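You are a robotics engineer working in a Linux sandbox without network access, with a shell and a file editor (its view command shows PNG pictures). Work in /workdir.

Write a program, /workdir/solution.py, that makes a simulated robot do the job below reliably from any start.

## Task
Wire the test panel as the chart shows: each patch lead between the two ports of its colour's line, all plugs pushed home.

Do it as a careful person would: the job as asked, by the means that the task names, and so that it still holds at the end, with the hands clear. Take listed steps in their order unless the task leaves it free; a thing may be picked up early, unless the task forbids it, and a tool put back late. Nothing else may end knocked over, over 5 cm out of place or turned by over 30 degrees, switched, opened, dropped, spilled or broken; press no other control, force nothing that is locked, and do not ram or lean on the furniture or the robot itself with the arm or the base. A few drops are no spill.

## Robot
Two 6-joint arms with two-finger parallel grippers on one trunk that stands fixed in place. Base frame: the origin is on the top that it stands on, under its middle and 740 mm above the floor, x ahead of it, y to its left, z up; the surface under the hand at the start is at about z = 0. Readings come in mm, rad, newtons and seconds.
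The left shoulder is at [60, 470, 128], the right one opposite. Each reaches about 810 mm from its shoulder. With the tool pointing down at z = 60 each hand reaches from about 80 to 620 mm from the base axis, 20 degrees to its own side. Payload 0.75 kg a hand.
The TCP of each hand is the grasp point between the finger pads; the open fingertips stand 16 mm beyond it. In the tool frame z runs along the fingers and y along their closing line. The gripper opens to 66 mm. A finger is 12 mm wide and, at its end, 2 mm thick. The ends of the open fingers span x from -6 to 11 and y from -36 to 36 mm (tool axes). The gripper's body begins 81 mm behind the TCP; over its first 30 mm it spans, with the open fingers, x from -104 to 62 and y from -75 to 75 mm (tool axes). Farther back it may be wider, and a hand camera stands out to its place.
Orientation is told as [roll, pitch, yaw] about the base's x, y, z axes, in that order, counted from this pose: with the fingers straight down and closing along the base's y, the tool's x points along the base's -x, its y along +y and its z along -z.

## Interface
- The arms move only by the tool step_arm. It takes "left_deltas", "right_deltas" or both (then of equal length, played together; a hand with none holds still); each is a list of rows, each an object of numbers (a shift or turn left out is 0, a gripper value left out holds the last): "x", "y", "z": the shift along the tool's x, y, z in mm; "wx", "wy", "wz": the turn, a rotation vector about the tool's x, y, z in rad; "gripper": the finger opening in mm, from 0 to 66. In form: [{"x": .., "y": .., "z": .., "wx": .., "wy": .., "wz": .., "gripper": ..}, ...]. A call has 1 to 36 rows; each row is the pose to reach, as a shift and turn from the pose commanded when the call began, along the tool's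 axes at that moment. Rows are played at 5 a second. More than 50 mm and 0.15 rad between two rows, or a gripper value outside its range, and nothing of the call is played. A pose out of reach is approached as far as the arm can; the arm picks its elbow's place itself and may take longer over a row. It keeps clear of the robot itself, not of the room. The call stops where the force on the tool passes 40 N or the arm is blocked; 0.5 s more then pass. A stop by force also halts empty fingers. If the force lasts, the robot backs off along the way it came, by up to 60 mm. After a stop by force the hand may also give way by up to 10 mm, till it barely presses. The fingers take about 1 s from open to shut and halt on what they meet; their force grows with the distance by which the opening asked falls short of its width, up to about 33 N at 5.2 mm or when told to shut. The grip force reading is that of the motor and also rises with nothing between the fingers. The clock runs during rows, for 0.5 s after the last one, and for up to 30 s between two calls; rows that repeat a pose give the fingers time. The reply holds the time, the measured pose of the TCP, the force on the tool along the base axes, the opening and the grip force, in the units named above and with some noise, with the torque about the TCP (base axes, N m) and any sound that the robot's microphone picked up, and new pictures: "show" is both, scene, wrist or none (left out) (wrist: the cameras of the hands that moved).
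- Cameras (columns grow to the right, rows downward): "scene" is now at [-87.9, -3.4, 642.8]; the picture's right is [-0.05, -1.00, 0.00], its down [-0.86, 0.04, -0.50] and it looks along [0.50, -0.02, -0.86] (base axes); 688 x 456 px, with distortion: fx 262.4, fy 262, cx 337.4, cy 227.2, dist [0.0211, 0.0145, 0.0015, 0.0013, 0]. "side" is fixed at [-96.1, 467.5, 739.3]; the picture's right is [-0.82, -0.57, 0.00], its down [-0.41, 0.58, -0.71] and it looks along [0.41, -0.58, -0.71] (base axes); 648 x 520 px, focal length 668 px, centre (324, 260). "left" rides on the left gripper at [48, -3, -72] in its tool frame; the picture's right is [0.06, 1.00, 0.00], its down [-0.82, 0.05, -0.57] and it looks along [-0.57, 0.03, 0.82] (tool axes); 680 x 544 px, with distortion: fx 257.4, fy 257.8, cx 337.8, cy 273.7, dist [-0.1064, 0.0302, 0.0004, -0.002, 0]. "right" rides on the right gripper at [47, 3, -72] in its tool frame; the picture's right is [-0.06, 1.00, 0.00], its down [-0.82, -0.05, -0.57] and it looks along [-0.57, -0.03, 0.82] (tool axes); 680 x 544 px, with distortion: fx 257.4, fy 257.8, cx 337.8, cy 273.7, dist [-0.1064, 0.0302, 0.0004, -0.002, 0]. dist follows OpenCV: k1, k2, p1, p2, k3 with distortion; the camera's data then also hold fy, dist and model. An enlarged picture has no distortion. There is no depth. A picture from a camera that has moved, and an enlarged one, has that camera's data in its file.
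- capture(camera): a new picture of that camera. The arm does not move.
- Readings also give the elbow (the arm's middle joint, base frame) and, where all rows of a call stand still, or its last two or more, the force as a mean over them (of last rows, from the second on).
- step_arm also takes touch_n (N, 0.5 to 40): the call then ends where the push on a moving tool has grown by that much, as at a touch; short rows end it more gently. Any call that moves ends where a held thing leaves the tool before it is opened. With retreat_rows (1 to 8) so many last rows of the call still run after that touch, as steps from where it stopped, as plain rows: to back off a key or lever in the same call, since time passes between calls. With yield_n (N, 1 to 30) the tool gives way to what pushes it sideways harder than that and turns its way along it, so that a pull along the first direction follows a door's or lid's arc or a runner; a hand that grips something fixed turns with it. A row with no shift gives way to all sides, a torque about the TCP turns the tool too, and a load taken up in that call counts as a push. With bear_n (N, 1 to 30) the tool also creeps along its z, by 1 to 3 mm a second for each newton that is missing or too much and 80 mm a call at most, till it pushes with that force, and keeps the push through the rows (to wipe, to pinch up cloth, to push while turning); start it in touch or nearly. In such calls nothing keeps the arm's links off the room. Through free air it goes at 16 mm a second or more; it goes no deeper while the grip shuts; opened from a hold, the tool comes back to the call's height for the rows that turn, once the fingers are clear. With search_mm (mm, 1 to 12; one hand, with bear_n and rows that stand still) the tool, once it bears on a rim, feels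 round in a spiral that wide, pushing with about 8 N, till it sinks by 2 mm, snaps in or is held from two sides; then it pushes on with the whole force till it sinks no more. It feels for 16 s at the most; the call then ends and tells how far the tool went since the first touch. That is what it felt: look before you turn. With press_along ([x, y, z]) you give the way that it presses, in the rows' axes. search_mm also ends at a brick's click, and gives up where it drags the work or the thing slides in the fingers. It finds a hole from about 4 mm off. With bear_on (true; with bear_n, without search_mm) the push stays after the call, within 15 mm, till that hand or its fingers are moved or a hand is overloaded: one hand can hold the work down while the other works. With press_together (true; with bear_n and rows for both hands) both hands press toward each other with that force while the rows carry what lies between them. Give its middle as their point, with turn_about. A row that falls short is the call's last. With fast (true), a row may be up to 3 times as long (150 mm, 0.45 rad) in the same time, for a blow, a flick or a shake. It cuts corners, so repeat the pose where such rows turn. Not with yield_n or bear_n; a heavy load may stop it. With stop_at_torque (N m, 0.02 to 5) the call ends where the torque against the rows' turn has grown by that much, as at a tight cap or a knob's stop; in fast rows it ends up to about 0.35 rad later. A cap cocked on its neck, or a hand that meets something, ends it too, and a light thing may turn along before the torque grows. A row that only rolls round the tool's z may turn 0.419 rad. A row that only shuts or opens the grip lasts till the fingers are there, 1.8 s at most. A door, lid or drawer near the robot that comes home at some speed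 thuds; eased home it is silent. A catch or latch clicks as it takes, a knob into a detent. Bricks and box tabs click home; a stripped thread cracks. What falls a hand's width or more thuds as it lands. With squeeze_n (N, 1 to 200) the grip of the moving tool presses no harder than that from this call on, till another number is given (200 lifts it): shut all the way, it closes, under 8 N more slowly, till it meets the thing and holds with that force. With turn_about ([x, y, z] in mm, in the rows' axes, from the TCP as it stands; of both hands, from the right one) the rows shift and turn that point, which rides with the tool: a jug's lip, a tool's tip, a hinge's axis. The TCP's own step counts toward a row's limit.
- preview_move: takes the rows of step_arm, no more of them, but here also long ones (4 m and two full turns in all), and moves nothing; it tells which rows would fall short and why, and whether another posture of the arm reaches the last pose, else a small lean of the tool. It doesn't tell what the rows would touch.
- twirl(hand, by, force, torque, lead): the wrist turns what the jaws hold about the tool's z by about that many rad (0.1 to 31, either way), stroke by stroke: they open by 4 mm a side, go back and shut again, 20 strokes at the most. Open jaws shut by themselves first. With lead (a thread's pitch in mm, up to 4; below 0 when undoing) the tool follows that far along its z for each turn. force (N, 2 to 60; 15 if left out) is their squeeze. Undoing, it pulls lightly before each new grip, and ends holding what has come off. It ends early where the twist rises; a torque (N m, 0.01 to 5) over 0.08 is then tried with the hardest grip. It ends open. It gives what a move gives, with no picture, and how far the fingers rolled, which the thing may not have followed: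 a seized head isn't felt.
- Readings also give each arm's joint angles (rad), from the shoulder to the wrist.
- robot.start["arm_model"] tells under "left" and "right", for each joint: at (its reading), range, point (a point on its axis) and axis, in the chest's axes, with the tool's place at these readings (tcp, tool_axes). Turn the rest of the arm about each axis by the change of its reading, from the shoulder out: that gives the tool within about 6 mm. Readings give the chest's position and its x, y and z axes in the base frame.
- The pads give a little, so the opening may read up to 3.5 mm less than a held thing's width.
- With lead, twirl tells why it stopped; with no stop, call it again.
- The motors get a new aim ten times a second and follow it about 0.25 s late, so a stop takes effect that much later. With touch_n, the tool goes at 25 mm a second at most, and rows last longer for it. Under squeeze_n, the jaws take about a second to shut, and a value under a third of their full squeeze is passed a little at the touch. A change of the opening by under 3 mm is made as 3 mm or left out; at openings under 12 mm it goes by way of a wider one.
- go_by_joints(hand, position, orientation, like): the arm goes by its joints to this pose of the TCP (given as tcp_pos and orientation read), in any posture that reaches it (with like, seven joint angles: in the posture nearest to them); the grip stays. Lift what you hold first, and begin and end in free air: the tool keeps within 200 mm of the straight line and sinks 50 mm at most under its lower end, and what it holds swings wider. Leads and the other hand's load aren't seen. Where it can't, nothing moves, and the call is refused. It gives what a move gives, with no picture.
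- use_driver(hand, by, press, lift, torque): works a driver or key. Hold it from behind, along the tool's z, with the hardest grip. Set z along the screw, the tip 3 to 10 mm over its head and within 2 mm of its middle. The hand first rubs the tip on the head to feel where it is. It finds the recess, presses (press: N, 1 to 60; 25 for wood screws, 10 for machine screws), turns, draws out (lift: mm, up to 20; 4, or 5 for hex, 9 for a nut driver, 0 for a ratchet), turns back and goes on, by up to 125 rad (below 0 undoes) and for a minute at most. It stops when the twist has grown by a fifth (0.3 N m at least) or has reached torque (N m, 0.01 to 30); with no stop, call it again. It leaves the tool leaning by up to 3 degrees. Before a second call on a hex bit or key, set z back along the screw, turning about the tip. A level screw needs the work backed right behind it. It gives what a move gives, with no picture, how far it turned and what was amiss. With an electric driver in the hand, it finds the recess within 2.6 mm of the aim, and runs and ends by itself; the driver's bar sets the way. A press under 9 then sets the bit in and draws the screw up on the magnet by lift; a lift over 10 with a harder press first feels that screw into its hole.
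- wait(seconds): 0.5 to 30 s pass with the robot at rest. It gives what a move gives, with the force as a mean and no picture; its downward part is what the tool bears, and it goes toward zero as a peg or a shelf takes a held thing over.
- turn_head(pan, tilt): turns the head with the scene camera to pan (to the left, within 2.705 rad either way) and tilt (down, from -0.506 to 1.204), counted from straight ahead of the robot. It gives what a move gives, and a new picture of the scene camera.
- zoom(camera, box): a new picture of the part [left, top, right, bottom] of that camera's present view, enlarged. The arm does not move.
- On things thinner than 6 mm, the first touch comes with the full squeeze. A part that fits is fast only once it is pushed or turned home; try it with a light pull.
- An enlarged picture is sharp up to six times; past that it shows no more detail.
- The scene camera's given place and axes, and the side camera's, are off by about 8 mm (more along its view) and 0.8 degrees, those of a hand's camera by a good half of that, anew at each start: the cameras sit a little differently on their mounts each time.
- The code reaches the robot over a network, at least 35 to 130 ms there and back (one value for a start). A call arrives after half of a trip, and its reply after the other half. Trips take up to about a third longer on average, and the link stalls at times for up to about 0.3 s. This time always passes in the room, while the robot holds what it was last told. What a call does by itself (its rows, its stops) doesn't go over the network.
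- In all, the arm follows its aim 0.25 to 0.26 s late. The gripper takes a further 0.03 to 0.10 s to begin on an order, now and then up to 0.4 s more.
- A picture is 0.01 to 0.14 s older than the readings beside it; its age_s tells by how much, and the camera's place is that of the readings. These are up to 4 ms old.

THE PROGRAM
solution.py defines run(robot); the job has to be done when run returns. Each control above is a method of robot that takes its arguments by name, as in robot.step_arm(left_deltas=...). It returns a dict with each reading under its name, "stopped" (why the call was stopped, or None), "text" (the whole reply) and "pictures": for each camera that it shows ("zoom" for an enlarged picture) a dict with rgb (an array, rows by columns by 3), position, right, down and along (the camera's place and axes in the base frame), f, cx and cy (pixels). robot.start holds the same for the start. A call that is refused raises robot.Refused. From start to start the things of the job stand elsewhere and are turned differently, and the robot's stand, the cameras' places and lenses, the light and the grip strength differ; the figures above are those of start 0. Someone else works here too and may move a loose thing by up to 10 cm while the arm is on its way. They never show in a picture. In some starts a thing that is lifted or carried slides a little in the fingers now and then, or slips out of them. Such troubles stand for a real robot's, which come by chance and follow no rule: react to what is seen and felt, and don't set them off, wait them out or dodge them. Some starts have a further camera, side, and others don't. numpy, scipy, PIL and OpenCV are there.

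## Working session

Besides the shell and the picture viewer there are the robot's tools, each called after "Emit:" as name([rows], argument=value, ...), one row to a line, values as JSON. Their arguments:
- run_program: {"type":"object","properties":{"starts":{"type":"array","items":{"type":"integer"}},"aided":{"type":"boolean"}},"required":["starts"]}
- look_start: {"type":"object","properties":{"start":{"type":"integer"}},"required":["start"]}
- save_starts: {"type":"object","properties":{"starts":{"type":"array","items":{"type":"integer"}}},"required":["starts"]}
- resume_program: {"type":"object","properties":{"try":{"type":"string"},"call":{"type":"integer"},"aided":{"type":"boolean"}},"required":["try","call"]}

Start 0 reads:
time_s: 0.0
left_tcp_pos: [349.3, 230.7, 251.5]
left_orientation: [0.009, 0.007, 0.0]
left_wrist_force: [0.1, 0.8, -0.3]
left_ft_torque: [-0.07, 0.0, 0.01]
left_grip_width: 65.9
left_finger_force: 0.0
left_joint angles: [0.691, 0.065, 0.0, 1.414, -0.002, 1.674, 0.689]
left_elbow: [121.0, 420.0, 424.2]
right_tcp_pos: [332.2, -123.6, 277.9]
right_orientation: [-0.01, 0.007, 0.002]
right_wrist_force: [0.1, -0.6, 0.2]
right_ft_torque: [0.01, -0.02, 0.01]
right_grip_width: 65.9
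right_finger_force: 0.0
right_joint angles: [0.904, 0.34, 0.0, 0.939, 0.0, 1.876, 0.902]
right_elbow: [156.2, -346.9, 391.0]
chest position: [0.0, -0.1, 127.9]
chest axes: [[1.0, 0.0, 0.0], [0.0, 1.0, 0.0], [0.0, 0.0, 1.0]]
head pan, tilt: [-0.047, 1.042]
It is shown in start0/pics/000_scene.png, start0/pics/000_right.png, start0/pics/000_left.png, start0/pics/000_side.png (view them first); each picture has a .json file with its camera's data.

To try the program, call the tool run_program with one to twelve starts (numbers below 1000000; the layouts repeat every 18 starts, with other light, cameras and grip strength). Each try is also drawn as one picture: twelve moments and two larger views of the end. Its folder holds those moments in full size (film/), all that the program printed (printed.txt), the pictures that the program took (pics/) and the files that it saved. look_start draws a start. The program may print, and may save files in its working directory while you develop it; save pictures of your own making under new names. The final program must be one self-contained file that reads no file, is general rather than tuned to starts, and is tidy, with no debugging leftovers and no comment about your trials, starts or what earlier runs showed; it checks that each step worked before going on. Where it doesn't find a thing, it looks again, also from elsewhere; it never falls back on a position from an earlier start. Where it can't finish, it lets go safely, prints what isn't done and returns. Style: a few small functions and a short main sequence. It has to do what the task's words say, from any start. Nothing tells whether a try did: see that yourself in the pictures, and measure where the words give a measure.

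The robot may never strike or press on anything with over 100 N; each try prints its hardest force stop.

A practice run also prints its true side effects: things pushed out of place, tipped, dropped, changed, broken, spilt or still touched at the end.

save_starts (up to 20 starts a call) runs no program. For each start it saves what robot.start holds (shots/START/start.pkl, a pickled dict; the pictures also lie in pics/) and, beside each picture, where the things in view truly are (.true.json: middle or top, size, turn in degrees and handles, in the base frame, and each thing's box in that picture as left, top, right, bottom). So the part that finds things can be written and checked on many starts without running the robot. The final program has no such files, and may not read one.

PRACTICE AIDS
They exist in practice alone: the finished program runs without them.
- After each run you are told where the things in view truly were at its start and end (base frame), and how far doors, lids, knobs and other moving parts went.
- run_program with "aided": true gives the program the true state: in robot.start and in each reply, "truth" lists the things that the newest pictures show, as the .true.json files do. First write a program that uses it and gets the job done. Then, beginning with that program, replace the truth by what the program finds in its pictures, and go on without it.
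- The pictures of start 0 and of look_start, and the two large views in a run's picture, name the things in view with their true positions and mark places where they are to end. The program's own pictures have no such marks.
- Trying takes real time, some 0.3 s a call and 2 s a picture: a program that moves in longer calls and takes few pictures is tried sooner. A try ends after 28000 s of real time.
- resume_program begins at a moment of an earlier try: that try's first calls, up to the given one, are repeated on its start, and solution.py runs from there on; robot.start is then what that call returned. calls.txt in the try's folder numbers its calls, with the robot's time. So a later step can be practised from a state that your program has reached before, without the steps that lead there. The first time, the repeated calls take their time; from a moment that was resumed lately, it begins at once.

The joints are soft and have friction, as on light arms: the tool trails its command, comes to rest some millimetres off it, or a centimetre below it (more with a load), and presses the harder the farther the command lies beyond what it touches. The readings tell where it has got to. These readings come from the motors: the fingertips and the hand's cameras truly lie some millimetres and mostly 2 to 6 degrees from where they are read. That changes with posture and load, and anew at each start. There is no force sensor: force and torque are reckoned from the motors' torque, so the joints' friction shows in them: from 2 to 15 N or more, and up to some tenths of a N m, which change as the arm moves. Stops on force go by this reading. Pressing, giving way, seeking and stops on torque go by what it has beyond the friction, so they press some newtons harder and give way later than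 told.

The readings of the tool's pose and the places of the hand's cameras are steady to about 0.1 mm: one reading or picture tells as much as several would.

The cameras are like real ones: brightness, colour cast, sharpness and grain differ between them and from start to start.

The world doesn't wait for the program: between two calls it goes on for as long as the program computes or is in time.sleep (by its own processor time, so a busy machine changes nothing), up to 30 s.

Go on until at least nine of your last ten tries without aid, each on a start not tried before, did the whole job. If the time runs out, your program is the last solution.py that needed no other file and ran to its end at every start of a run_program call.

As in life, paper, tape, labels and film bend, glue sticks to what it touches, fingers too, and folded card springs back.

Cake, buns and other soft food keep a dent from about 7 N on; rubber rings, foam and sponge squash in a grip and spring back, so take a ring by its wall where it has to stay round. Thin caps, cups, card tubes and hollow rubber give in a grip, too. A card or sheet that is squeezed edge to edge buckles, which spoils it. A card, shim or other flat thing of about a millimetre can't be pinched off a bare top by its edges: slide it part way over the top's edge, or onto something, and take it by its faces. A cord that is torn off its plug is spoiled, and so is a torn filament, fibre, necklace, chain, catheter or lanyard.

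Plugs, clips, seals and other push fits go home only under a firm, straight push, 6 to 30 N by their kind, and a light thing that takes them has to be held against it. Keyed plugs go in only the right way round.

```bash
cd /workdir; ls -laR . | head -50; cat start0/pics/*.json; nproc; free -g; python3 -c "import cv2, scipy, numpy; print(cv2.__version__, scipy.__version__, numpy.__version__)"; python3 --version
```

```text
.:
total 16
drwxr-xr-x  4 agent agent 4096 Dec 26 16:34 .
drwxr-xr-x 22 root  root  4096 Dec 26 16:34 ..
drwxr-xr-x  2 agent agent 4096 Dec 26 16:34 pics
drwxr-xr-x  3 agent agent 4096 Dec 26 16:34 start0

./pics:
total 8
drwxr-xr-x 2 agent agent 4096 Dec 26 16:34 .
drwxr-xr-x 4 agent agent 4096 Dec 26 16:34 ..

./start0:
total 12
drwxr-xr-x 3 agent agent 4096 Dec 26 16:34 .
drwxr-xr-x 4 agent agent 4096 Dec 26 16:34 ..
drwxr-xr-x 2 agent agent 4096 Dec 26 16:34 pics

./start0/pics:
total 2008
drwxr-xr-x 2 agent agent   4096 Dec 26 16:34 .
drwxr-xr-x 3 agent agent   4096 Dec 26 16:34 ..
-rw-r--r-- 1 agent agent    272 Jan  1  1970 000_left.json
-rw-r--r-- 1 agent agent 563257 Jan  1  1970 000_left.png
-rw-r--r-- 1 agent agent    276 Jan  1  1970 000_right.json
-rw-r--r-- 1 agent agent 490556 Jan  1  1970 000_right.png
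-rw-r--r-- 1 agent agent    271 Jan  1  1970 000_scene.json
-rw-r--r-- 1 agent agent 494406 Jan  1  1970 000_scene.png
-rw-r--r-- 1 agent agent    195 Jan  1  1970 000_side.json
-rw-r--r-- 1 agent agent 478098 Jan  1  1970 000_side.png
{"position": [302.9, 227.4, 323.5], "right": [-0.0577, 0.9983, 0.0058], "down": [0.8204, 0.044, 0.5702], "along": [0.5689, 0.0377, -0.8215], "f": 257.4, "cx": 337.8, "cy": 273.7, "fy": 257.8, "dist": [-0.1064, 0.0302, 0.0004, -0.002, 0], "model": "radial", "age_s": 0.102}{"position": [286.2, -121.1, 348.5], "right": [0.0595, 0.9982, -0.0131], "down": [0.8204, -0.0414, 0.5703], "along": [0.5687, -0.0446, -0.8214], "f": 257.4, "cx": 337.8, "cy": 273.7, "fy": 257.8, "dist": [-0.1064, 0.0302, 0.0004, -0.002, 0], "model": "radial", "age_s": 0.121}{"position": [-87.9, -3.4, 642.8], "right": [-0.0465, -0.9989, 0.0], "down": [-0.8628, 0.0401, -0.504], "along": [0.5035, -0.0234, -0.8637], "f": 262.4, "cx": 337.4, "cy": 227.2, "fy": 262.0, "dist": [0.0211, 0.0145, 0.0015, 0.0013, 0], "model": "radial", "age_s": 0.098}{"position": [-96.1, 467.5, 739.3], "right": [-0.8185, -0.5745, 0.0], "down": [-0.406, 0.5784, -0.7076], "along": [0.4065, -0.5792, -0.7066], "f": 668.4, "cx": 324.0, "cy": 260.0, "age_s": 0.112}2
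               total        used        free      shared  buff/cache   available
Mem:               3           0           3           0           0           3
Swap:              0           0           0
4.12.0 1.16.1 2.3.5
Python 3.13.15
```

View /workdir/start0/pics/000_scene.png

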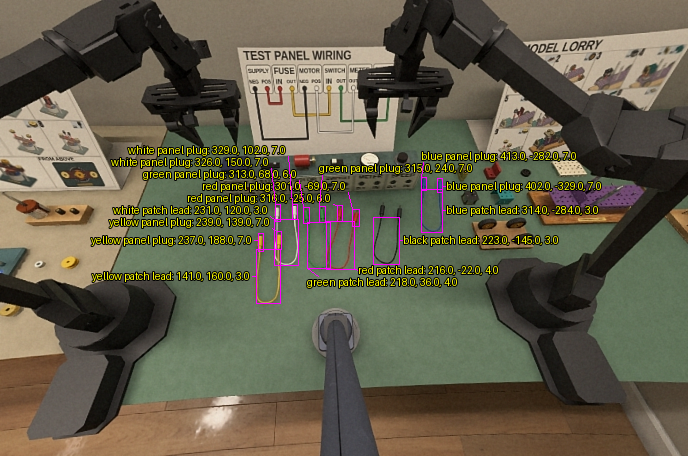

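View /workdir/start0/pics/000_right.png

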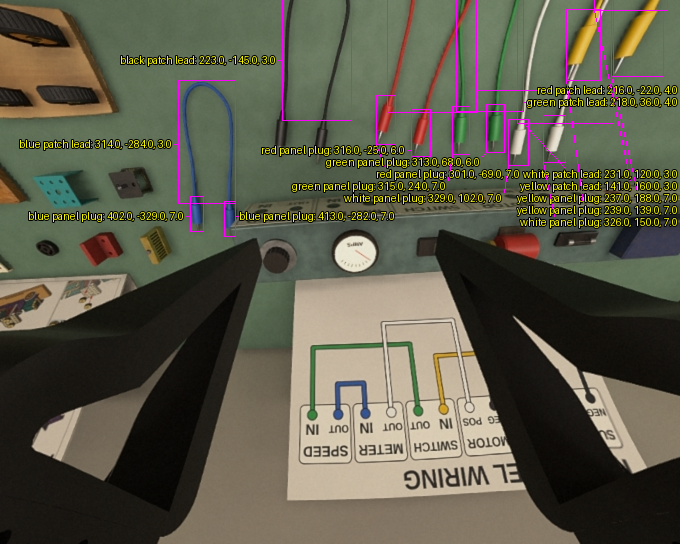

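View /workdir/start0/pics/000_left.png

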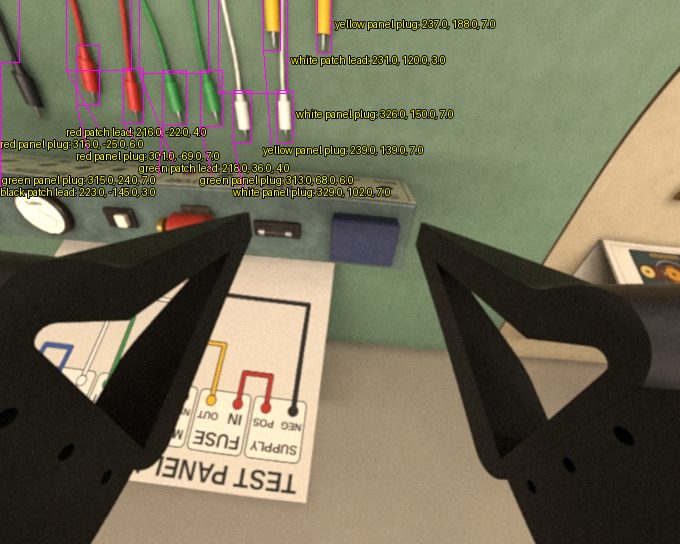

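View /workdir/start0/pics/000_side.png

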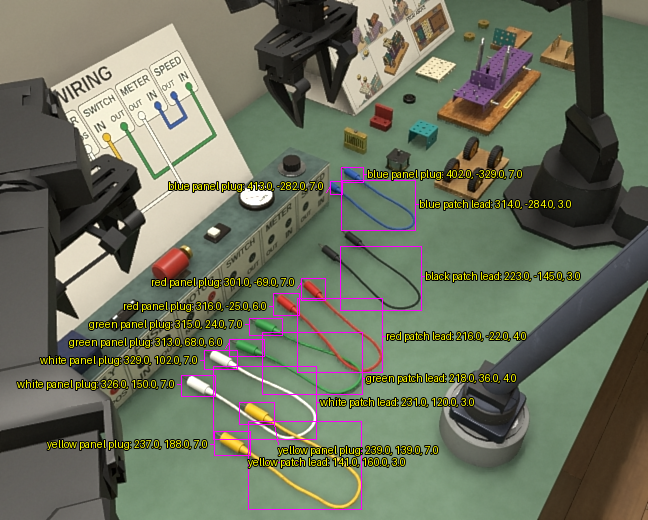

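Emit:
save_starts(starts=[0,1,2,3,4,5,6,7,8,9,10,11,12,13,14,15,16,17])

```text
shots/0: start.pkl, pics/000_scene.true.json, pics/000_right.true.json, pics/000_left.true.json, pics/000_side.true.json
shots/1: start.pkl, pics/000_scene.true.json, pics/000_right.true.json, pics/000_left.true.json, pics/000_side.true.json
shots/2: start.pkl, pics/000_scene.true.json, pics/000_right.true.json, pics/000_left.true.json, pics/000_side.true.json
shots/3: start.pkl, pics/000_scene.true.json, pics/000_right.true.json, pics/000_left.true.json, pics/000_side.true.json
shots/4: start.pkl, pics/000_scene.true.json, pics/000_right.true.json, pics/000_left.true.json, pics/000_side.true.json
shots/5: start.pkl, pics/000_scene.true.json, pics/000_right.true.json, pics/000_left.true.json, pics/000_side.true.json
shots/6: start.pkl, pics/000_scene.true.json, pics/000_right.true.json, pics/000_left.true.json, pics/000_side.true.json
shots/7: start.pkl, pics/000_scene.true.json, pics/000_right.true.json, pics/000_left.true.json, pics/000_side.true.json
shots/8: start.pkl, pics/000_scene.true.json, pics/000_right.true.json, pics/000_left.true.json, pics/000_side.true.json
shots/9: start.pkl, pics/000_scene.true.json, pics/000_right.true.json, pics/000_left.true.json, pics/000_side.true.json
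shots/10: start.pkl, pics/000_scene.true.json, pics/000_right.true.json, pics/000_left.true.json, pics/000_side.true.json
shots/11: start.pkl, pics/000_scene.true.json, pics/000_right.true.json, pics/000_left.true.json, pics/000_side.true.json
shots/12: start.pkl, pics/000_scene.true.json, pics/000_right.true.json, pics/000_left.true.json, pics/000_side.true.json
shots/13: start.pkl, pics/000_scene.true.json, pics/000_right.true.json, pics/000_left.true.json, pics/000_side.true.json
shots/14: start.pkl, pics/000_scene.true.json, pics/000_right.true.json, pics/000_left.true.json, pics/000_side.true.json
shots/15: start.pkl, pics/000_scene.true.json, pics/000_right.true.json, pics/000_left.true.json, pics/000_side.true.json
shots/16: start.pkl, pics/000_scene.true.json, pics/000_right.true.json, pics/000_left.true.json, pics/000_side.true.json
shots/17: start.pkl, pics/000_scene.true.json, pics/000_right.true.json, pics/000_left.true.json, pics/000_side.true.json
```

```bash
cd /workdir; ls shots/0 shots/0/pics; cat shots/0/pics/000_scene.true.json; echo; python3 -c "
import pickle
d=pickle.load(open('shots/0/start.pkl','rb'))
for k,v in d.items():
    if k=='pictures':
        for c,p in v.items(): print(c,{a:(b if a!='rgb' else b.shape) for a,b in p.items()})
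    else: print(k,':',v)
"
```

```text
shots/0:
pics
start.pkl

shots/0/pics:
000_left.json
000_left.png
000_left.true.json
000_right.json
000_right.png
000_right.true.json
000_scene.json
000_scene.png
000_scene.true.json
000_side.json
000_side.png
000_side.true.json
{"time_s": 0.0, "things": [{"name": "red patch lead", "centre": [216.0, -22.0, 4.0], "corners": [[156.0, -23.0, 2.0], [278.0, -62.0, 6.0], [293.0, -21.0, 6.0], [165.0, 10.0, 3.0]], "top_z": 6.0, "box": [326, 221, 354, 269]}, {"name": "red panel plug", "centre": [316.0, -25.0, 6.0], "size": [13.0, 13.0, 52.0], "yaw": -101.0, "tilt": 90, "foot_top_z": [-1.0, 14.0], "box": [337, 205, 342, 221]}, {"name": "red panel plug", "centre": [301.0, -69.0, 7.0], "size": [13.0, 13.0, 52.0], "yaw": -106.0, "tilt": 90, "foot_top_z": [0.0, 13.0], "box": [352, 209, 359, 226]}, {"name": "yellow patch lead", "centre": [141.0, 160.0, 3.0], "corners": [[84.0, 177.0, 2.0], [87.0, 139.0, 2.0], [215.0, 139.0, 7.0], [213.0, 187.0, 6.0]], "top_z": 7.0, "box": [256, 249, 280, 303]}, {"name": "yellow panel plug", "centre": [237.0, 188.0, 7.0], "size": [13.0, 13.0, 52.0], "yaw": -88.0, "tilt": 90, "foot_top_z": [0.0, 13.0], "box": [258, 233, 263, 251]}, {"name": "yellow panel plug", "centre": [239.0, 139.0, 7.0], "size": [13.0, 13.0, 52.0], "yaw": -89.0, "tilt": 89, "foot_top_z": [0.0, 14.0], "box": [276, 231, 281, 249]}, {"name": "green patch lead", "centre": [218.0, 36.0, 4.0], "corners": [[166.0, 50.0, 5.0], [166.0, 13.0, 7.0], [291.0, 22.0, 6.0], [289.0, 64.0, 6.0]], "top_z": 7.0, "box": [307, 222, 330, 268]}, {"name": "green panel plug", "centre": [313.0, 68.0, 6.0], "size": [13.0, 13.0, 52.0], "yaw": -83.0, "tilt": 90, "foot_top_z": [-1.0, 14.0], "box": [303, 207, 309, 223]}, {"name": "green panel plug", "centre": [315.0, 24.0, 7.0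], "size": [13.0, 13.0, 52.0], "yaw": -86.0, "tilt": 90, "foot_top_z": [0.0, 13.0], "box": [319, 206, 325, 222]}, {"name": "blue patch lead", "centre": [314.0, -284.0, 3.0], "corners": [[255.0, -290.0, 2.0], [379.0, -323.0, 6.0], [390.0, -277.0, 6.0], [265.0, -255.0, 2.0]], "top_z": 6.0, "box": [421, 189, 442, 232]}, {"name": "blue panel plug", "centre": [413.0, -282.0, 7.0], "size": [13.0, 13.0, 52.0], "yaw": -103.0, "tilt": 90, "foot_top_z": [0.0, 13.0], "box": [421, 177, 426, 190]}, {"name": "blue panel plug", "centre": [402.0, -329.0, 7.0], "size": [13.0, 13.0, 52.0], "yaw": -103.0, "tilt": 90, "foot_top_z": [0.0, 13.0], "box": [437, 178, 442, 192]}, {"name": "white patch lead", "centre": [231.0, 120.0, 3.0], "corners": [[182.0, 139.0, 2.0], [179.0, 98.0, 2.0], [305.0, 100.0, 6.0], [302.0, 148.0, 6.0]], "top_z": 6.0, "box": [274, 219, 298, 265]}, {"name": "white panel plug", "centre": [326.0, 150.0, 7.0], "size": [13.0, 13.0, 52.0], "yaw": -87.0, "tilt": 90, "foot_top_z": [0.0, 13.0], "box": [275, 204, 280, 221]}, {"name": "white panel plug", "centre": [329.0, 102.0, 7.0], "size": [13.0, 13.0, 52.0], "yaw": -86.0, "tilt": 90, "foot_top_z": [0.0, 13.0], "box": [292, 204, 297, 219]}, {"name": "black patch lead", "centre": [223.0, -145.0, 3.0], "corners": [[165.0, -145.0, 2.0], [287.0, -186.0, 6.0], [299.0, -140.0, 6.0], [182.0, -111.0, 2.0]], "top_z": 6.0, "box": [373, 217, 399, 264]}]}
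stopped : None
text : time_s: 0.0
left_tcp_pos: [349.3, 230.7, 251.5]
left_orientation: [0.009, 0.007, 0.0]
left_wrist_force: [0.1, 0.8, -0.3]
left_ft_torque: [-0.07, 0.0, 0.01]
left_grip_width: 65.9
left_finger_force: 0.0
left_joint angles: [0.691, 0.065, 0.0, 1.414, -0.002, 1.674, 0.689]
left_elbow: [121.0, 420.0, 424.2]
right_tcp_pos: [332.2, -123.6, 277.9]
right_orientation: [-0.01, 0.007, 0.002]
right_wrist_force: [0.1, -0.6, 0.2]
right_ft_torque: [0.01, -0.02, 0.01]
right_grip_width: 65.9
right_finger_force: 0.0
right_joint angles: [0.904, 0.34, 0.0, 0.939, 0.0, 1.876, 0.902]
right_elbow: [156.2, -346.9, 391.0]
chest position: [0.0, -0.1, 127.9]
chest axes: [[1.0, 0.0, 0.0], [0.0, 1.0, 0.0], [0.0, 0.0, 1.0]]
head pan, tilt: [-0.047, 1.042]
time_s : 0.0
left_tcp_pos : [349.3, 230.7, 251.5]
left_orientation : [0.009, 0.007, 0.0]
left_wrist_force : [0.1, 0.8, -0.3]
left_ft_torque : [-0.07, 0.0, 0.01]
left_grip_width : 65.9
left_finger_force : 0.0
left_joint angles : [0.691, 0.065, 0.0, 1.414, -0.002, 1.674, 0.689]
left_elbow : [121.0, 420.0, 424.2]
right_tcp_pos : [332.2, -123.6, 277.9]
right_orientation : [-0.01, 0.007, 0.002]
right_wrist_force : [0.1, -0.6, 0.2]
right_ft_torque : [0.01, -0.02, 0.01]
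right_grip_width : 65.9
right_finger_force : 0.0
right_joint angles : [0.904, 0.34, 0.0, 0.939, 0.0, 1.876, 0.902]
right_elbow : [156.2, -346.9, 391.0]
chest position : [0.0, -0.1, 127.9]
chest axes : [[1.0, 0.0, 0.0], [0.0, 1.0, 0.0], [0.0, 0.0, 1.0]]
head pan, tilt : [-0.047, 1.042]
scene {'position': array([-87.9,  -3.4, 642.8]), 'right': array([-0.0465, -0.9989,  0.    ]), 'down': array([-0.8628,  0.0401, -0.504 ]), 'along': array([ 0.5035, -0.0234, -0.8637]), 'f': 262.4, 'cx': 337.4, 'cy': 227.2, 'fy': 262.0, 'dist': array([0.0211, 0.0145, 0.0015, 0.0013, 0.    ]), 'model': 'radial', 'age_s': 0.098, 'rgb': (456, 688, 3)}
right {'position': array([ 286.2, -121.1,  348.5]), 'right': array([ 0.0595,  0.9982, -0.0131]), 'down': array([ 0.8204, -0.0414,  0.5703]), 'along': array([ 0.5687, -0.0446, -0.8214]), 'f': 257.4, 'cx': 337.8, 'cy': 273.7, 'fy': 257.8, 'dist': array([-0.1064,  0.0302,  0.0004, -0.002 ,  0.    ]), 'model': 'radial', 'age_s': 0.121, 'rgb': (544, 680, 3)}
left {'position': array([302.9, 227.4, 323.5]), 'right': array([-0.0577,  0.9983,  0.0058]), 'down': array([0.8204, 0.044 , 0.5702]), 'along': array([ 0.5689,  0.0377, -0.8215]), 'f': 257.4, 'cx': 337.8, 'cy': 273.7, 'fy': 257.8, 'dist': array([-0.1064,  0.0302,  0.0004, -0.002 ,  0.    ]), 'model': 'radial', 'age_s': 0.102, 'rgb': (544, 680, 3)}
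side {'position': array([-96.1, 467.5, 739.3]), 'right': array([-0.8185, -0.5745,  0.    ]), 'down': array([-0.406 ,  0.5784, -0.7076]), 'along': array([ 0.4065, -0.5792, -0.7066]), 'f': 668.4, 'cx': 324.0, 'cy': 260.0, 'age_s': 0.112, 'rgb': (520, 648, 3)}
arm_model : {'left': {'at': [0.69132, 0.0651, 0.0, 1.41337, -0.00105, 1.67447, 0.68975], 'range': [[-3.05433, 3.05433], [-1.81514, 1.22173], [0.0, 0.0], [0.03491, 3.10669], [-3.05433, 3.05433], [-1.8326, 2.19911], [-3.05433, 3.05433]], 'point': [[60.0, 470.0, -48.0], [60.0, 470.0, 0.0], [60.0, 470.0, 0.0], [120.8, 419.7, 295.5], [274.3, 292.7, 313.9], [351.0, 229.2, 323.2], [350.1, 230.1, 218.4]], 'axis': [[0.0, 0.0, -1.0], [0.6376, 0.7704, 0.0], [0.0, 0.0, 0.0], [0.6376, 0.7704, 0.0], [-0.7671, 0.6348, -0.0921], [0.6375, 0.7705, 0.0011], [0.0081, -0.0081, 0.9999]], 'slides': [False, False, False, False, False, False, False], 'tcp': [349.4, 230.8, 123.4], 'tool_axes': [[-1.0, 0.0007, 0.0073], [0.0007, 1.0, 0.0081], [-0.0073, 0.0081, -0.9999]]}, 'right': {'at': [0.90478, 0.33982, 0.0, 0.93864, 0.00035, 1.87658, 0.90234], 'range': [[-3.05433, 3.05433], [-1.81514, 1.22173], [0.0, 0.0], [0.03491, 3.10669], [-3.05433, 3.05433], [-1.8326, 2.19911], [-3.05433, 3.05433]], 'point': [[60.0, -470.0, -48.0], [60.0, -470.0, 0.0], [60.0, -470.0, 0.0], [156.5, -347.2, 263.0], [274.8, -196.6, 320.7], [334.0, -121.4, 349.5], [333.1, -122.4, 244.8]], 'axis': [[0.0, 0.0, 1.0], [-0.7863, 0.6178, 0.0], [0.0, 0.0, 0.0], [-0.7863, 0.6178, 0.0], [0.5916, 0.7529, 0.2882], [-0.7864, 0.6178, 0.0004], [-0.0085, -0.0103, -0.9999]], 'slides': [False, False, False, False, False, False, False], 'tcp': [332.3, -123.4, 149.8], 'tool_axes': [[-1.0, -0.0018, 0.0077], [-0.0019, 0.9999, -0.0103], [-0.0077, -0.0103, -0.9999]]}}
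```

```bash
cd /workdir; mkdir -p view; cat > montage.py <<'E'
import pickle, numpy as np, cv2, sys
def load(s): return pickle.load(open(f'shots/{s}/start.pkl','rb'))
for part in range(3):
    ims=[]
    for s in range(part*6,part*6+6):
        d=load(s); im=d['pictures']['scene']['rgb'][:, :, ::-1].copy()
        im=cv2.resize(im,(688,456))
        cv2.putText(im,str(s),(5,30),0,1,(0,255,255),2); ims.append(im)
    cv2.imwrite(f'view/m{part}.png',np.vstack([np.hstack(ims[i:i+2]) for i in (0,2,4)]))
for s in range(18):
    d=load(s); print(s,{c:(p['rgb'].shape,p['f']) for c,p in d['pictures'].items()}, d['pictures']['scene']['position'], d['left_tcp_pos'],d['right_tcp_pos'], d['chest position'], d['head pan, tilt'])
E
python3 montage.py
```

```text
0 {'scene': ((456, 688, 3), 262.4), 'right': ((544, 680, 3), 257.4), 'left': ((544, 680, 3), 257.4), 'side': ((520, 648, 3), 668.4)} [-87.9  -3.4 642.8] [349.3, 230.7, 251.5] [332.2, -123.6, 277.9] [0.0, -0.1, 127.9] [-0.047, 1.042]
1 {'scene': ((456, 688, 3), 271.3), 'right': ((544, 680, 3), 257.4), 'left': ((544, 680, 3), 257.4), 'side': ((520, 648, 3), 714.3)} [-75.2   1.7 657.6] [298.8, 190.4, 251.9] [335.5, -114.0, 250.2] [0.0, 0.1, 127.9] [0.021, 0.853]
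2 {'scene': ((456, 688, 3), 283.0), 'right': ((544, 680, 3), 257.4), 'left': ((544, 680, 3), 257.4), 'side': ((520, 648, 3), 685.3)} [-93.7 -18.1 639.6] [305.8, 178.6, 251.5] [349.9, -55.1, 249.6] [0.1, 0.2, 128.0] [-0.267, 1.089]
3 {'scene': ((456, 688, 3), 277.2), 'right': ((544, 680, 3), 257.4), 'left': ((544, 680, 3), 257.4), 'side': ((520, 648, 3), 714.3)} [-84.6   9.9 646.8] [434.4, 398.9, 251.8] [349.0, -61.8, 249.3] [0.2, -0.1, 128.1] [0.131, 0.99]
4 {'scene': ((456, 688, 3), 321.0), 'right': ((544, 680, 3), 257.4), 'left': ((544, 680, 3), 257.4), 'side': ((520, 648, 3), 714.3)} [-85.9 -11.4 645.7] [300.2, 188.8, 303.8] [340.5, -97.7, 250.4] [0.0, -0.0, 128.0] [-0.154, 1.005]
5 {'scene': ((456, 688, 3), 314.9), 'right': ((544, 680, 3), 257.4), 'left': ((544, 680, 3), 257.4), 'side': ((520, 648, 3), 604.0)} [-84.6  10.6 646.9] [268.6, 231.7, 330.5] [348.9, -63.0, 249.5] [-0.0, -0.1, 128.1] [0.14, 0.988]
6 {'scene': ((456, 688, 3), 301.5), 'right': ((544, 680, 3), 257.4), 'left': ((544, 680, 3), 257.4), 'side': ((520, 648, 3), 695.1)} [-84.4  11.1 647.2] [279.3, 312.2, 343.1] [288.7, -28.8, 248.7] [-0.1, -0.0, 128.0] [0.145, 0.984]
7 {'scene': ((456, 688, 3), 289.0), 'right': ((544, 680, 3), 257.4), 'left': ((544, 680, 3), 257.4), 'side': ((520, 648, 3), 684.5)} [-95.  -15.5 637.9] [309.6, 172.0, 251.9] [273.5, -98.5, 290.2] [0.1, 0.1, 127.9] [-0.234, 1.114]
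8 {'scene': ((456, 688, 3), 263.3), 'right': ((544, 680, 3), 257.4), 'left': ((544, 680, 3), 257.4), 'side': ((520, 648, 3), 648.5)} [-87.1   4.3 643.5] [322.1, 147.3, 251.0] [325.9, -138.8, 250.9] [0.0, -0.1, 128.1] [0.059, 1.033]
9 {'scene': ((456, 688, 3), 292.5), 'right': ((544, 680, 3), 257.4), 'left': ((544, 680, 3), 257.4), 'side': ((520, 648, 3), 690.1)} [-98.4 -17.2 635.6] [306.9, 178.5, 250.4] [336.1, -110.9, 250.2] [0.0, -0.0, 128.1] [-0.272, 1.148]
10 {'scene': ((456, 688, 3), 343.6), 'right': ((544, 680, 3), 257.4), 'left': ((544, 680, 3), 257.4), 'side': ((520, 648, 3), 714.3)} [-80.9   2.6 650.2] [306.9, 177.6, 251.7] [346.9, -72.7, 250.0] [-0.0, 0.2, 128.0] [0.033, 0.946]
11 {'scene': ((456, 688, 3), 272.3), 'right': ((544, 680, 3), 257.4), 'left': ((544, 680, 3), 257.4), 'side': ((520, 648, 3), 654.2)} [-89.8  11.8 641.8] [323.0, 145.0, 251.0] [331.4, -125.5, 250.6] [0.1, -0.1, 128.1] [0.166, 1.056]
12 {'scene': ((456, 688, 3), 265.9), 'right': ((544, 680, 3), 257.4), 'left': ((544, 680, 3), 257.4), 'side': ((520, 648, 3), 638.0)} [-90.   12.8 641.8] [305.4, 179.0, 251.2] [283.1, -63.2, 278.5] [-0.2, -0.1, 128.1] [0.18, 1.058]
13 {'scene': ((456, 688, 3), 325.7), 'right': ((544, 680, 3), 257.4), 'left': ((544, 680, 3), 257.4), 'side': ((520, 648, 3), 648.8)} [-85.4  13.6 646.6] [309.8, 171.7, 278.5] [348.2, -66.6, 249.3] [0.0, -0.2, 128.1] [0.182, 0.993]
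14 {'scene': ((456, 688, 3), 301.5), 'right': ((544, 680, 3), 257.4), 'left': ((544, 680, 3), 257.4), 'side': ((520, 648, 3), 714.3)} [-76.7   8.4 656.1] [355.9, 281.3, 251.5] [287.1, -38.4, 250.1] [-0.1, -0.0, 127.8] [0.101, 0.873]
15 {'scene': ((456, 688, 3), 331.1), 'right': ((544, 680, 3), 257.4), 'left': ((544, 680, 3), 257.4), 'side': ((520, 648, 3), 714.3)} [-85.5   1.2 645.2] [323.3, 145.6, 272.7] [337.3, -106.3, 249.8] [0.0, -0.0, 127.9] [0.017, 1.011]
16 {'scene': ((456, 688, 3), 255.8), 'right': ((544, 680, 3), 257.4), 'left': ((544, 680, 3), 257.4), 'side': ((520, 648, 3), 672.2)} [-84.6  22.1 649.6] [347.1, 234.5, 251.0] [347.0, -73.0, 249.0] [-0.1, -0.0, 127.9] [0.286, 0.953]
17 {'scene': ((456, 688, 3), 331.5), 'right': ((544, 680, 3), 257.4), 'left': ((544, 680, 3), 257.4), 'side': ((520, 648, 3), 706.9)} [-79.3  11.1 653.2] [316.8, 159.5, 250.7] [282.8, -65.3, 290.1] [-0.2, -0.0, 127.9] [0.136, 0.908]
```

View /workdir/view/m0.png

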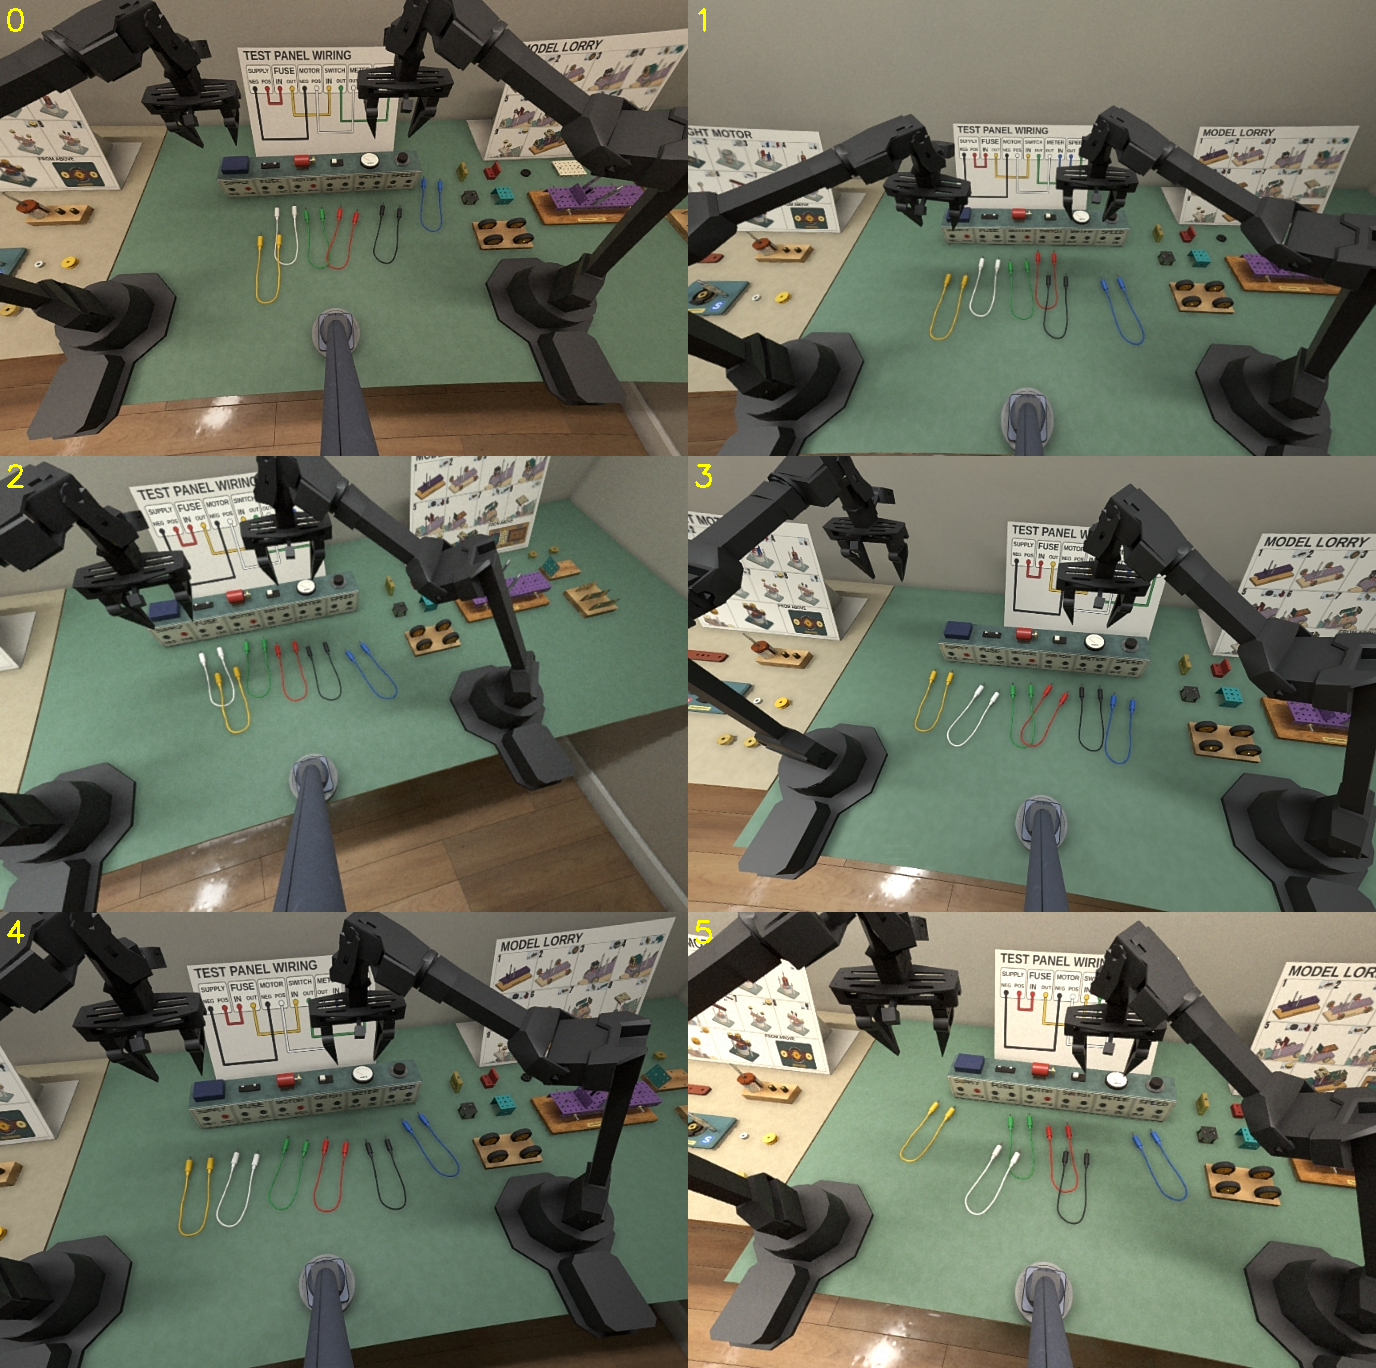

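View /workdir/view/m1.png

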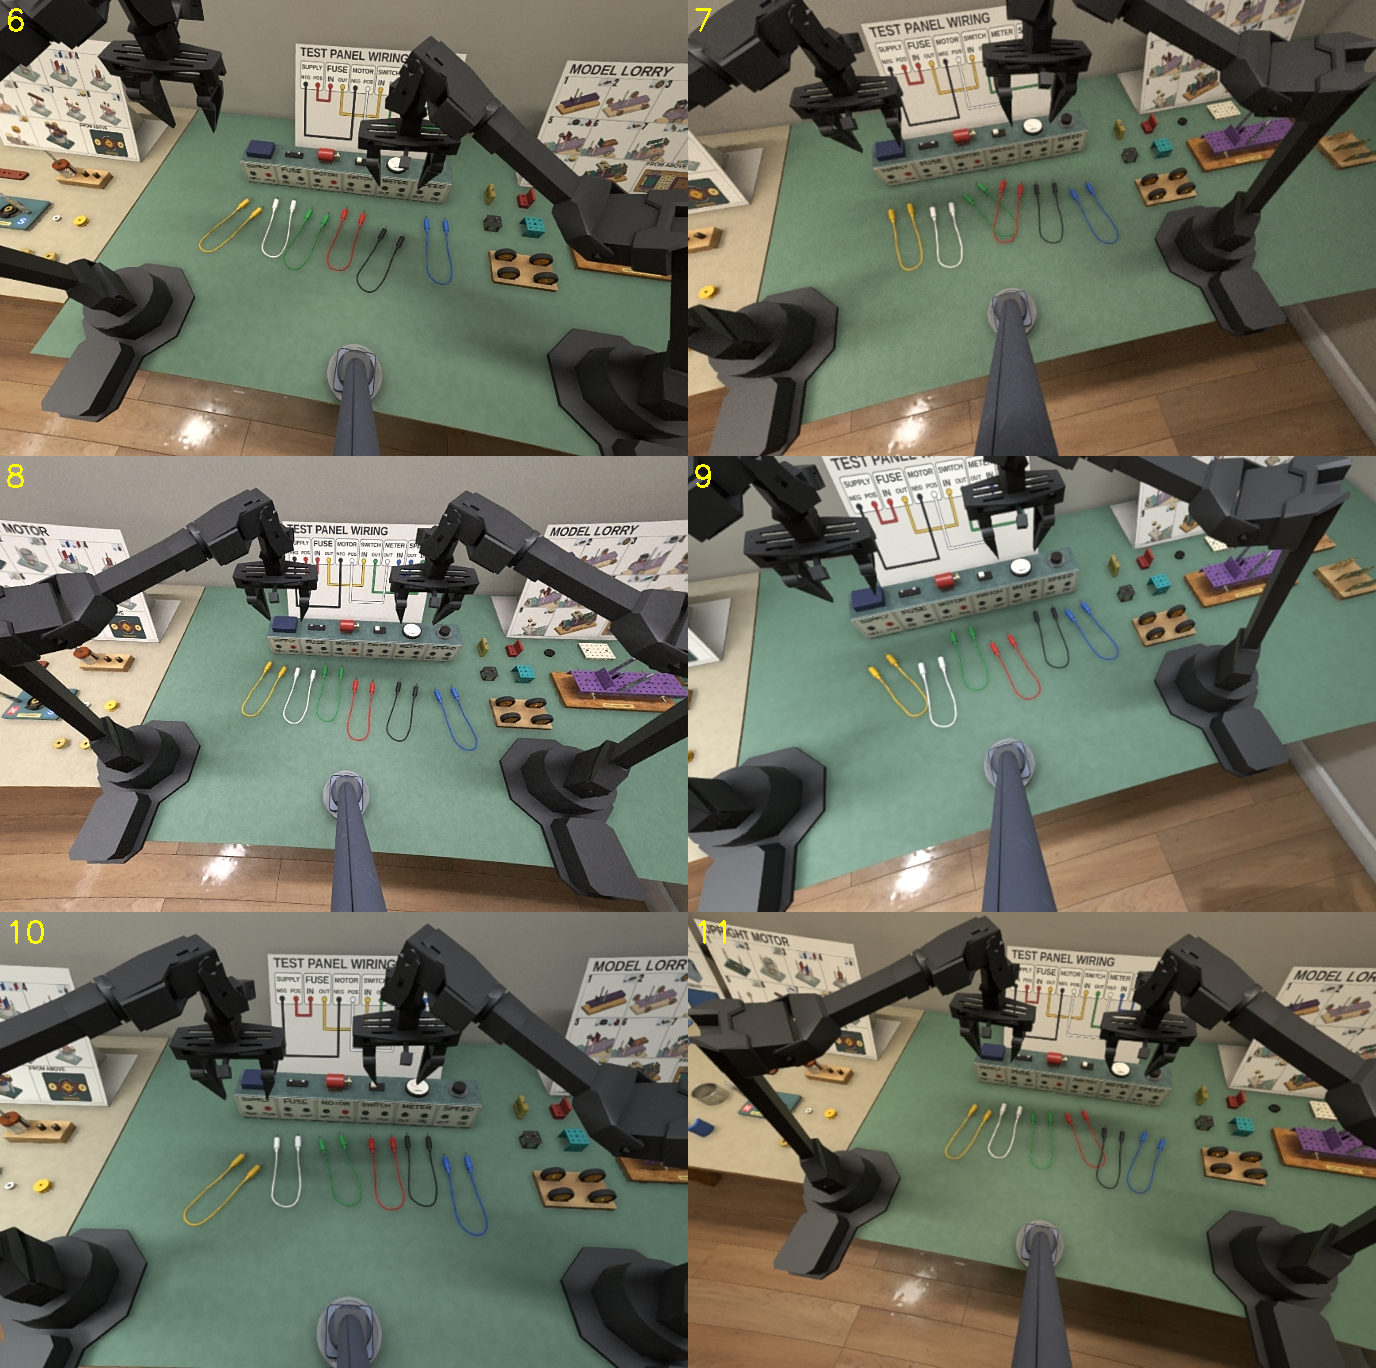

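View /workdir/view/m2.png

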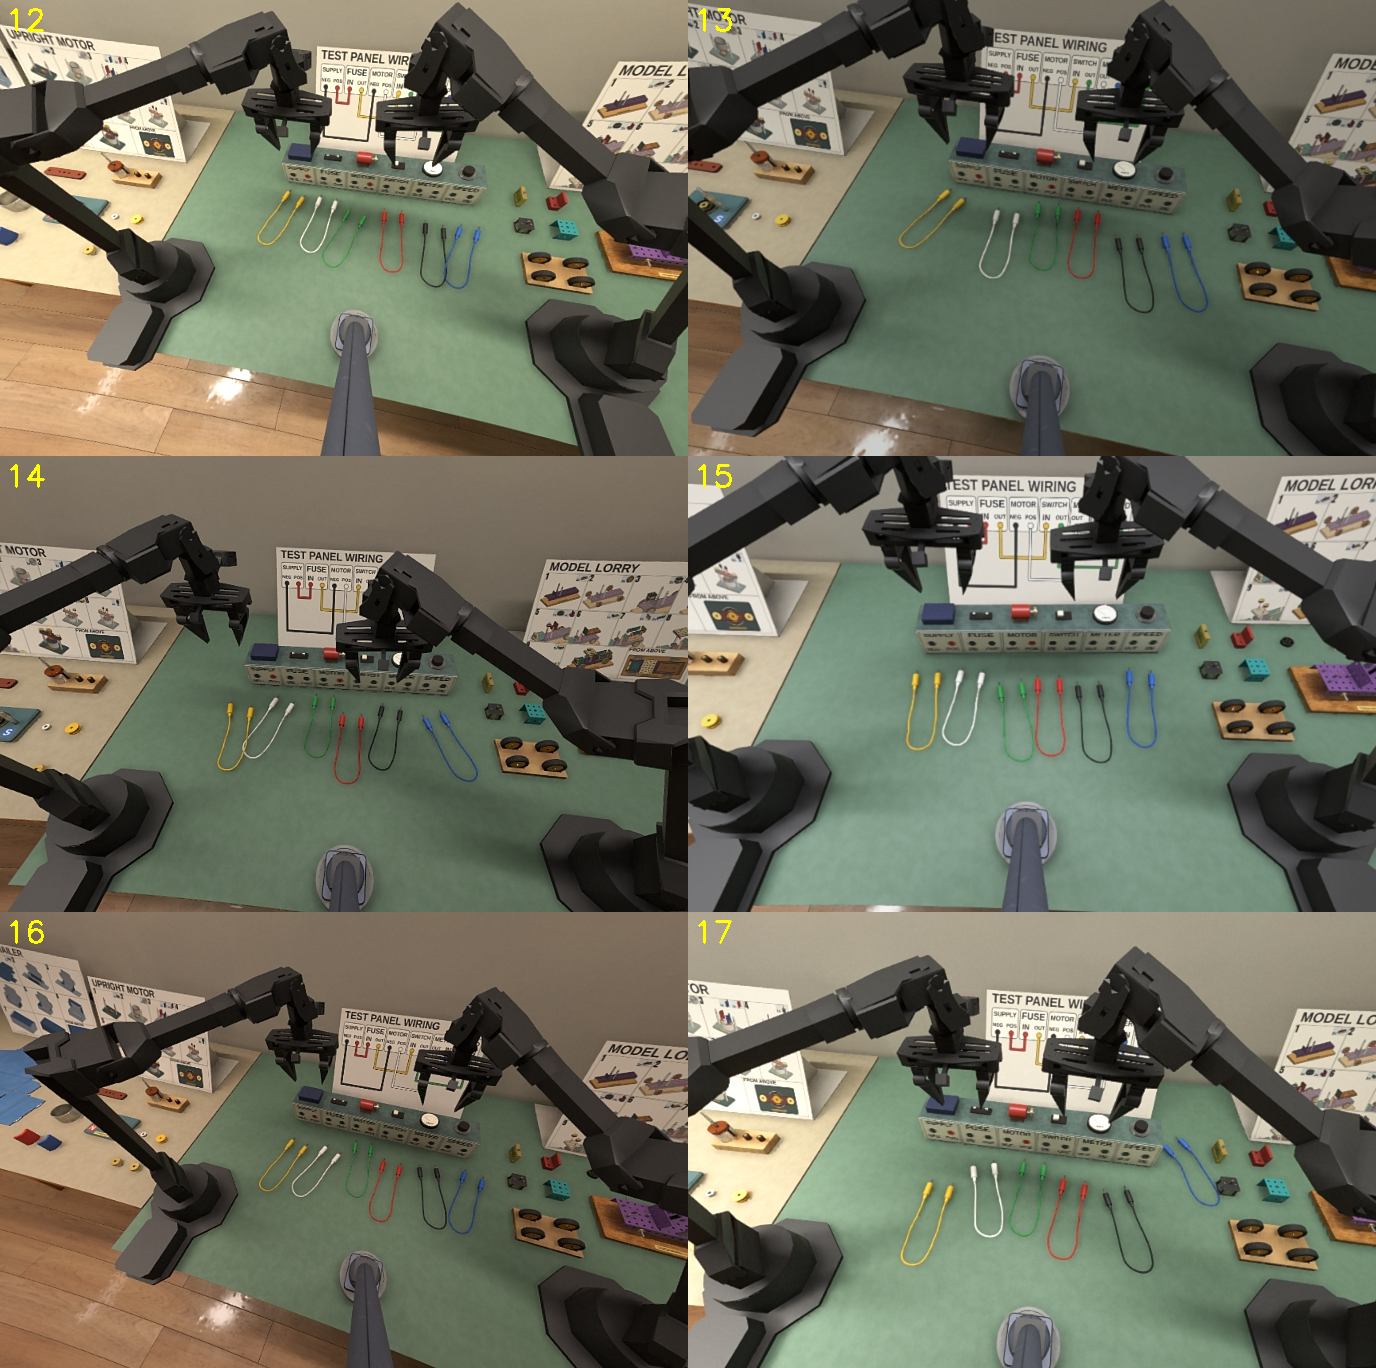

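```bash
cd /workdir; python3 - <<'E'
import json,glob,collections
c=collections.Counter()
for f in glob.glob('shots/*/pics/*.true.json'):
    for t in json.load(open(f))['things']: c[t['name']]+=1
print(c)
for s in range(18):
    seen={}
    for f in glob.glob(f'shots/{s}/pics/*.true.json'):
        for t in json.load(open(f))['things']:
            if 'plug' in t['name']: seen[(t['name'][:3],tuple(t['centre']))]=t['yaw']
    print(s,' '.join(f"{k[0]}({k[1][0]:.0f},{k[1][1]:.0f},{k[1][2]:.0f},{v+90:.0f})" for k,v in sorted(seen.items(),key=lambda kv:-kv[0][1][1])))
E
cat > solution.py <<'E'
import numpy as np, pickle
def run(robot):
    print(robot.start.get('truth'))
    r=robot.turn_head(pan=0.0,tilt=0.85)
    print(r['text'])
    r=robot.step_arm(left_deltas=[{'y':30*i} for i in range(1,6)],right_deltas=[{'y':-40*i} for i in range(1,6)],show='both')
    print(r['text'])
    print(r.get('truth'))
    for box in ([230,100,460,260],[230,190,345,270],[335,190,450,270],[260,100,420,215]):
        z=robot.zoom(camera='scene',box=box)
        print({k:(v if k!='rgb' else v.shape) for k,v in z['pictures']['zoom'].items()})
        print(z['text'][:200])
    z=robot.zoom(camera='left',box=[200,140,480,364])
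    print({k:(v if k!='rgb' else v.shape) for k,v in z['pictures']['zoom'].items()})
    z=robot.capture(camera='side')
    z=robot.zoom(camera='side',box=[150,150,350,350])
    z=robot.zoom(camera='side',box=[150,300,300,450])
E
```

```text
Counter({'red panel plug': 144, 'yellow panel plug': 144, 'green panel plug': 144, 'blue panel plug': 144, 'white panel plug': 144, 'red patch lead': 72, 'yellow patch lead': 72, 'green patch lead': 72, 'blue patch lead': 72, 'white patch lead': 72, 'black patch lead': 72})
0 yel(237,188,7,2) whi(326,150,7,3) yel(239,139,7,1) whi(329,102,7,4) gre(313,68,6,7) gre(315,24,7,4) red(316,-25,6,-11) red(301,-69,7,-16) blu(413,-282,7,-13) blu(402,-329,7,-13)
1 yel(314,227,7,-4) yel(310,179,7,-4) whi(369,141,7,-3) whi(367,93,7,-3) gre(359,56,7,8) gre(366,8,7,8) red(397,-24,7,-1) red(396,-72,7,-1) blu(309,-205,7,10) blu(317,-252,7,10)
2 whi(384,216,7,9) yel(311,181,6,6) whi(391,169,7,9) yel(316,133,6,6) gre(391,99,7,-4) gre(388,51,7,-4) red(358,19,7,-1) red(357,-29,7,-1) blu(290,-165,7,16) blu(303,-211,7,16)
3 yel(329,331,7,0) yel(329,283,7,0) whi(299,193,7,-20) whi(283,148,7,-20) gre(308,105,7,9) gre(316,57,7,8) red(322,12,7,-23) red(303,-32,7,-23) blu(310,-158,7,-9) blu(303,-205,7,-9)
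4 yel(298,281,7,-2) yel(297,233,7,-2) whi(302,176,7,-14) whi(291,130,7,-14) gre(323,58,7,-18) gre(308,13,7,-18) red(306,-35,7,-17) red(292,-81,7,-17) blu(332,-240,7,17) blu(346,-286,7,17)
5 yel(399,328,7,-15) yel(386,282,7,-15) whi(291,141,7,-17) gre(378,123,7,11) whi(277,95,7,-17) gre(387,76,7,11) red(362,25,7,11) red(371,-22,7,11) blu(364,-186,7,23) blu(382,-230,7,23)
6 yel(370,345,7,-29) yel(347,303,7,-29) whi(381,261,7,3) whi(384,213,7,3) gre(361,166,7,-12) gre(351,119,7,-12) red(377,73,7,-8) red(370,26,7,-8) blu(378,-138,7,3) blu(380,-186,7,3)
7 yel(310,251,7,8) yel(317,204,7,8) whi(294,148,7,3) whi(296,101,7,4) gre(316,56,6,28) gre(341,15,6,31) red(336,-40,7,-21) red(313,-83,6,-19) blu(268,-215,7,10) blu(276,-262,7,10)
8 yel(349,242,7,-19) yel(333,196,7,-19) whi(332,154,7,-6) whi(326,106,7,-6) gre(342,72,7,-4) gre(339,24,7,-4) red(297,-18,7,-7) red(291,-66,7,-7) blu(276,-246,7,12) blu(286,-293,7,12)
9 yel(297,259,7,29) yel(319,217,7,29) whi(275,149,7,4) whi(279,101,7,4) gre(343,62,7,4) gre(347,15,7,4) red(286,-29,7,12) red(296,-76,7,12) blu(331,-238,7,14) blu(342,-285,7,14)
10 yel(327,248,7,-34) yel(300,208,7,-34) whi(374,170,7,6) whi(379,123,7,6) gre(373,67,7,18) gre(387,21,7,18) red(380,-46,7,5) red(384,-93,7,5) blu(335,-206,7,4) blu(338,-254,7,4)
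11 yel(338,243,7,-15) yel(326,197,7,-15) whi(357,159,7,-3) whi(355,111,7,-3) gre(341,67,7,9) gre(348,20,7,9) red(355,-31,7,26) red(374,-76,7,26) blu(329,-239,7,-18) blu(315,-284,7,-18)
12 yel(348,248,7,-16) yel(335,202,7,-16) whi(343,151,7,-7) whi(337,104,7,-7) gre(313,65,7,-16) gre(299,19,7,-16) red(324,-38,7,3) red(326,-86,7,3) blu(308,-237,6,-18) blu(306,-283,7,-16)
13 yel(390,295,7,-25) yel(370,252,7,-25) whi(351,155,7,-1) whi(351,107,7,-1) gre(388,60,7,3) gre(390,12,7,3) red(388,-35,7,-2) red(387,-83,7,-2) blu(350,-237,7,11) blu(359,-284,7,11)
14 yel(344,328,6,15) yel(337,272,7,8) whi(375,219,7,-18) whi(361,173,7,-17) gre(390,111,7,0) gre(390,63,7,0) red(338,34,7,-1) red(337,-14,7,-1) blu(352,-179,7,22) blu(370,-224,7,22)
15 yel(309,252,7,5) yel(313,204,7,5) whi(320,156,7,-5) whi(316,108,7,-5) gre(283,63,7,11) gre(292,16,7,11) red(304,-18,7,1) red(305,-66,7,1) blu(331,-220,7,-7) blu(325,-268,7,-7)
16 yel(295,295,7,-13) yel(284,249,7,-13) whi(301,190,7,-19) whi(286,144,7,-19) gre(339,100,7,5) gre(344,52,7,5) red(299,8,7,-3) red(297,-40,7,-3) blu(330,-215,7,-14) blu(319,-262,7,-14)
17 yel(264,251,7,-3) yel(261,203,7,-3) whi(319,162,7,17) whi(332,116,7,17) gre(343,52,7,-3) gre(341,4,7,-3) red(310,-42,7,-9) red(303,-89,7,-9) blu(440,-288,7,32) blu(465,-328,7,32)
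```

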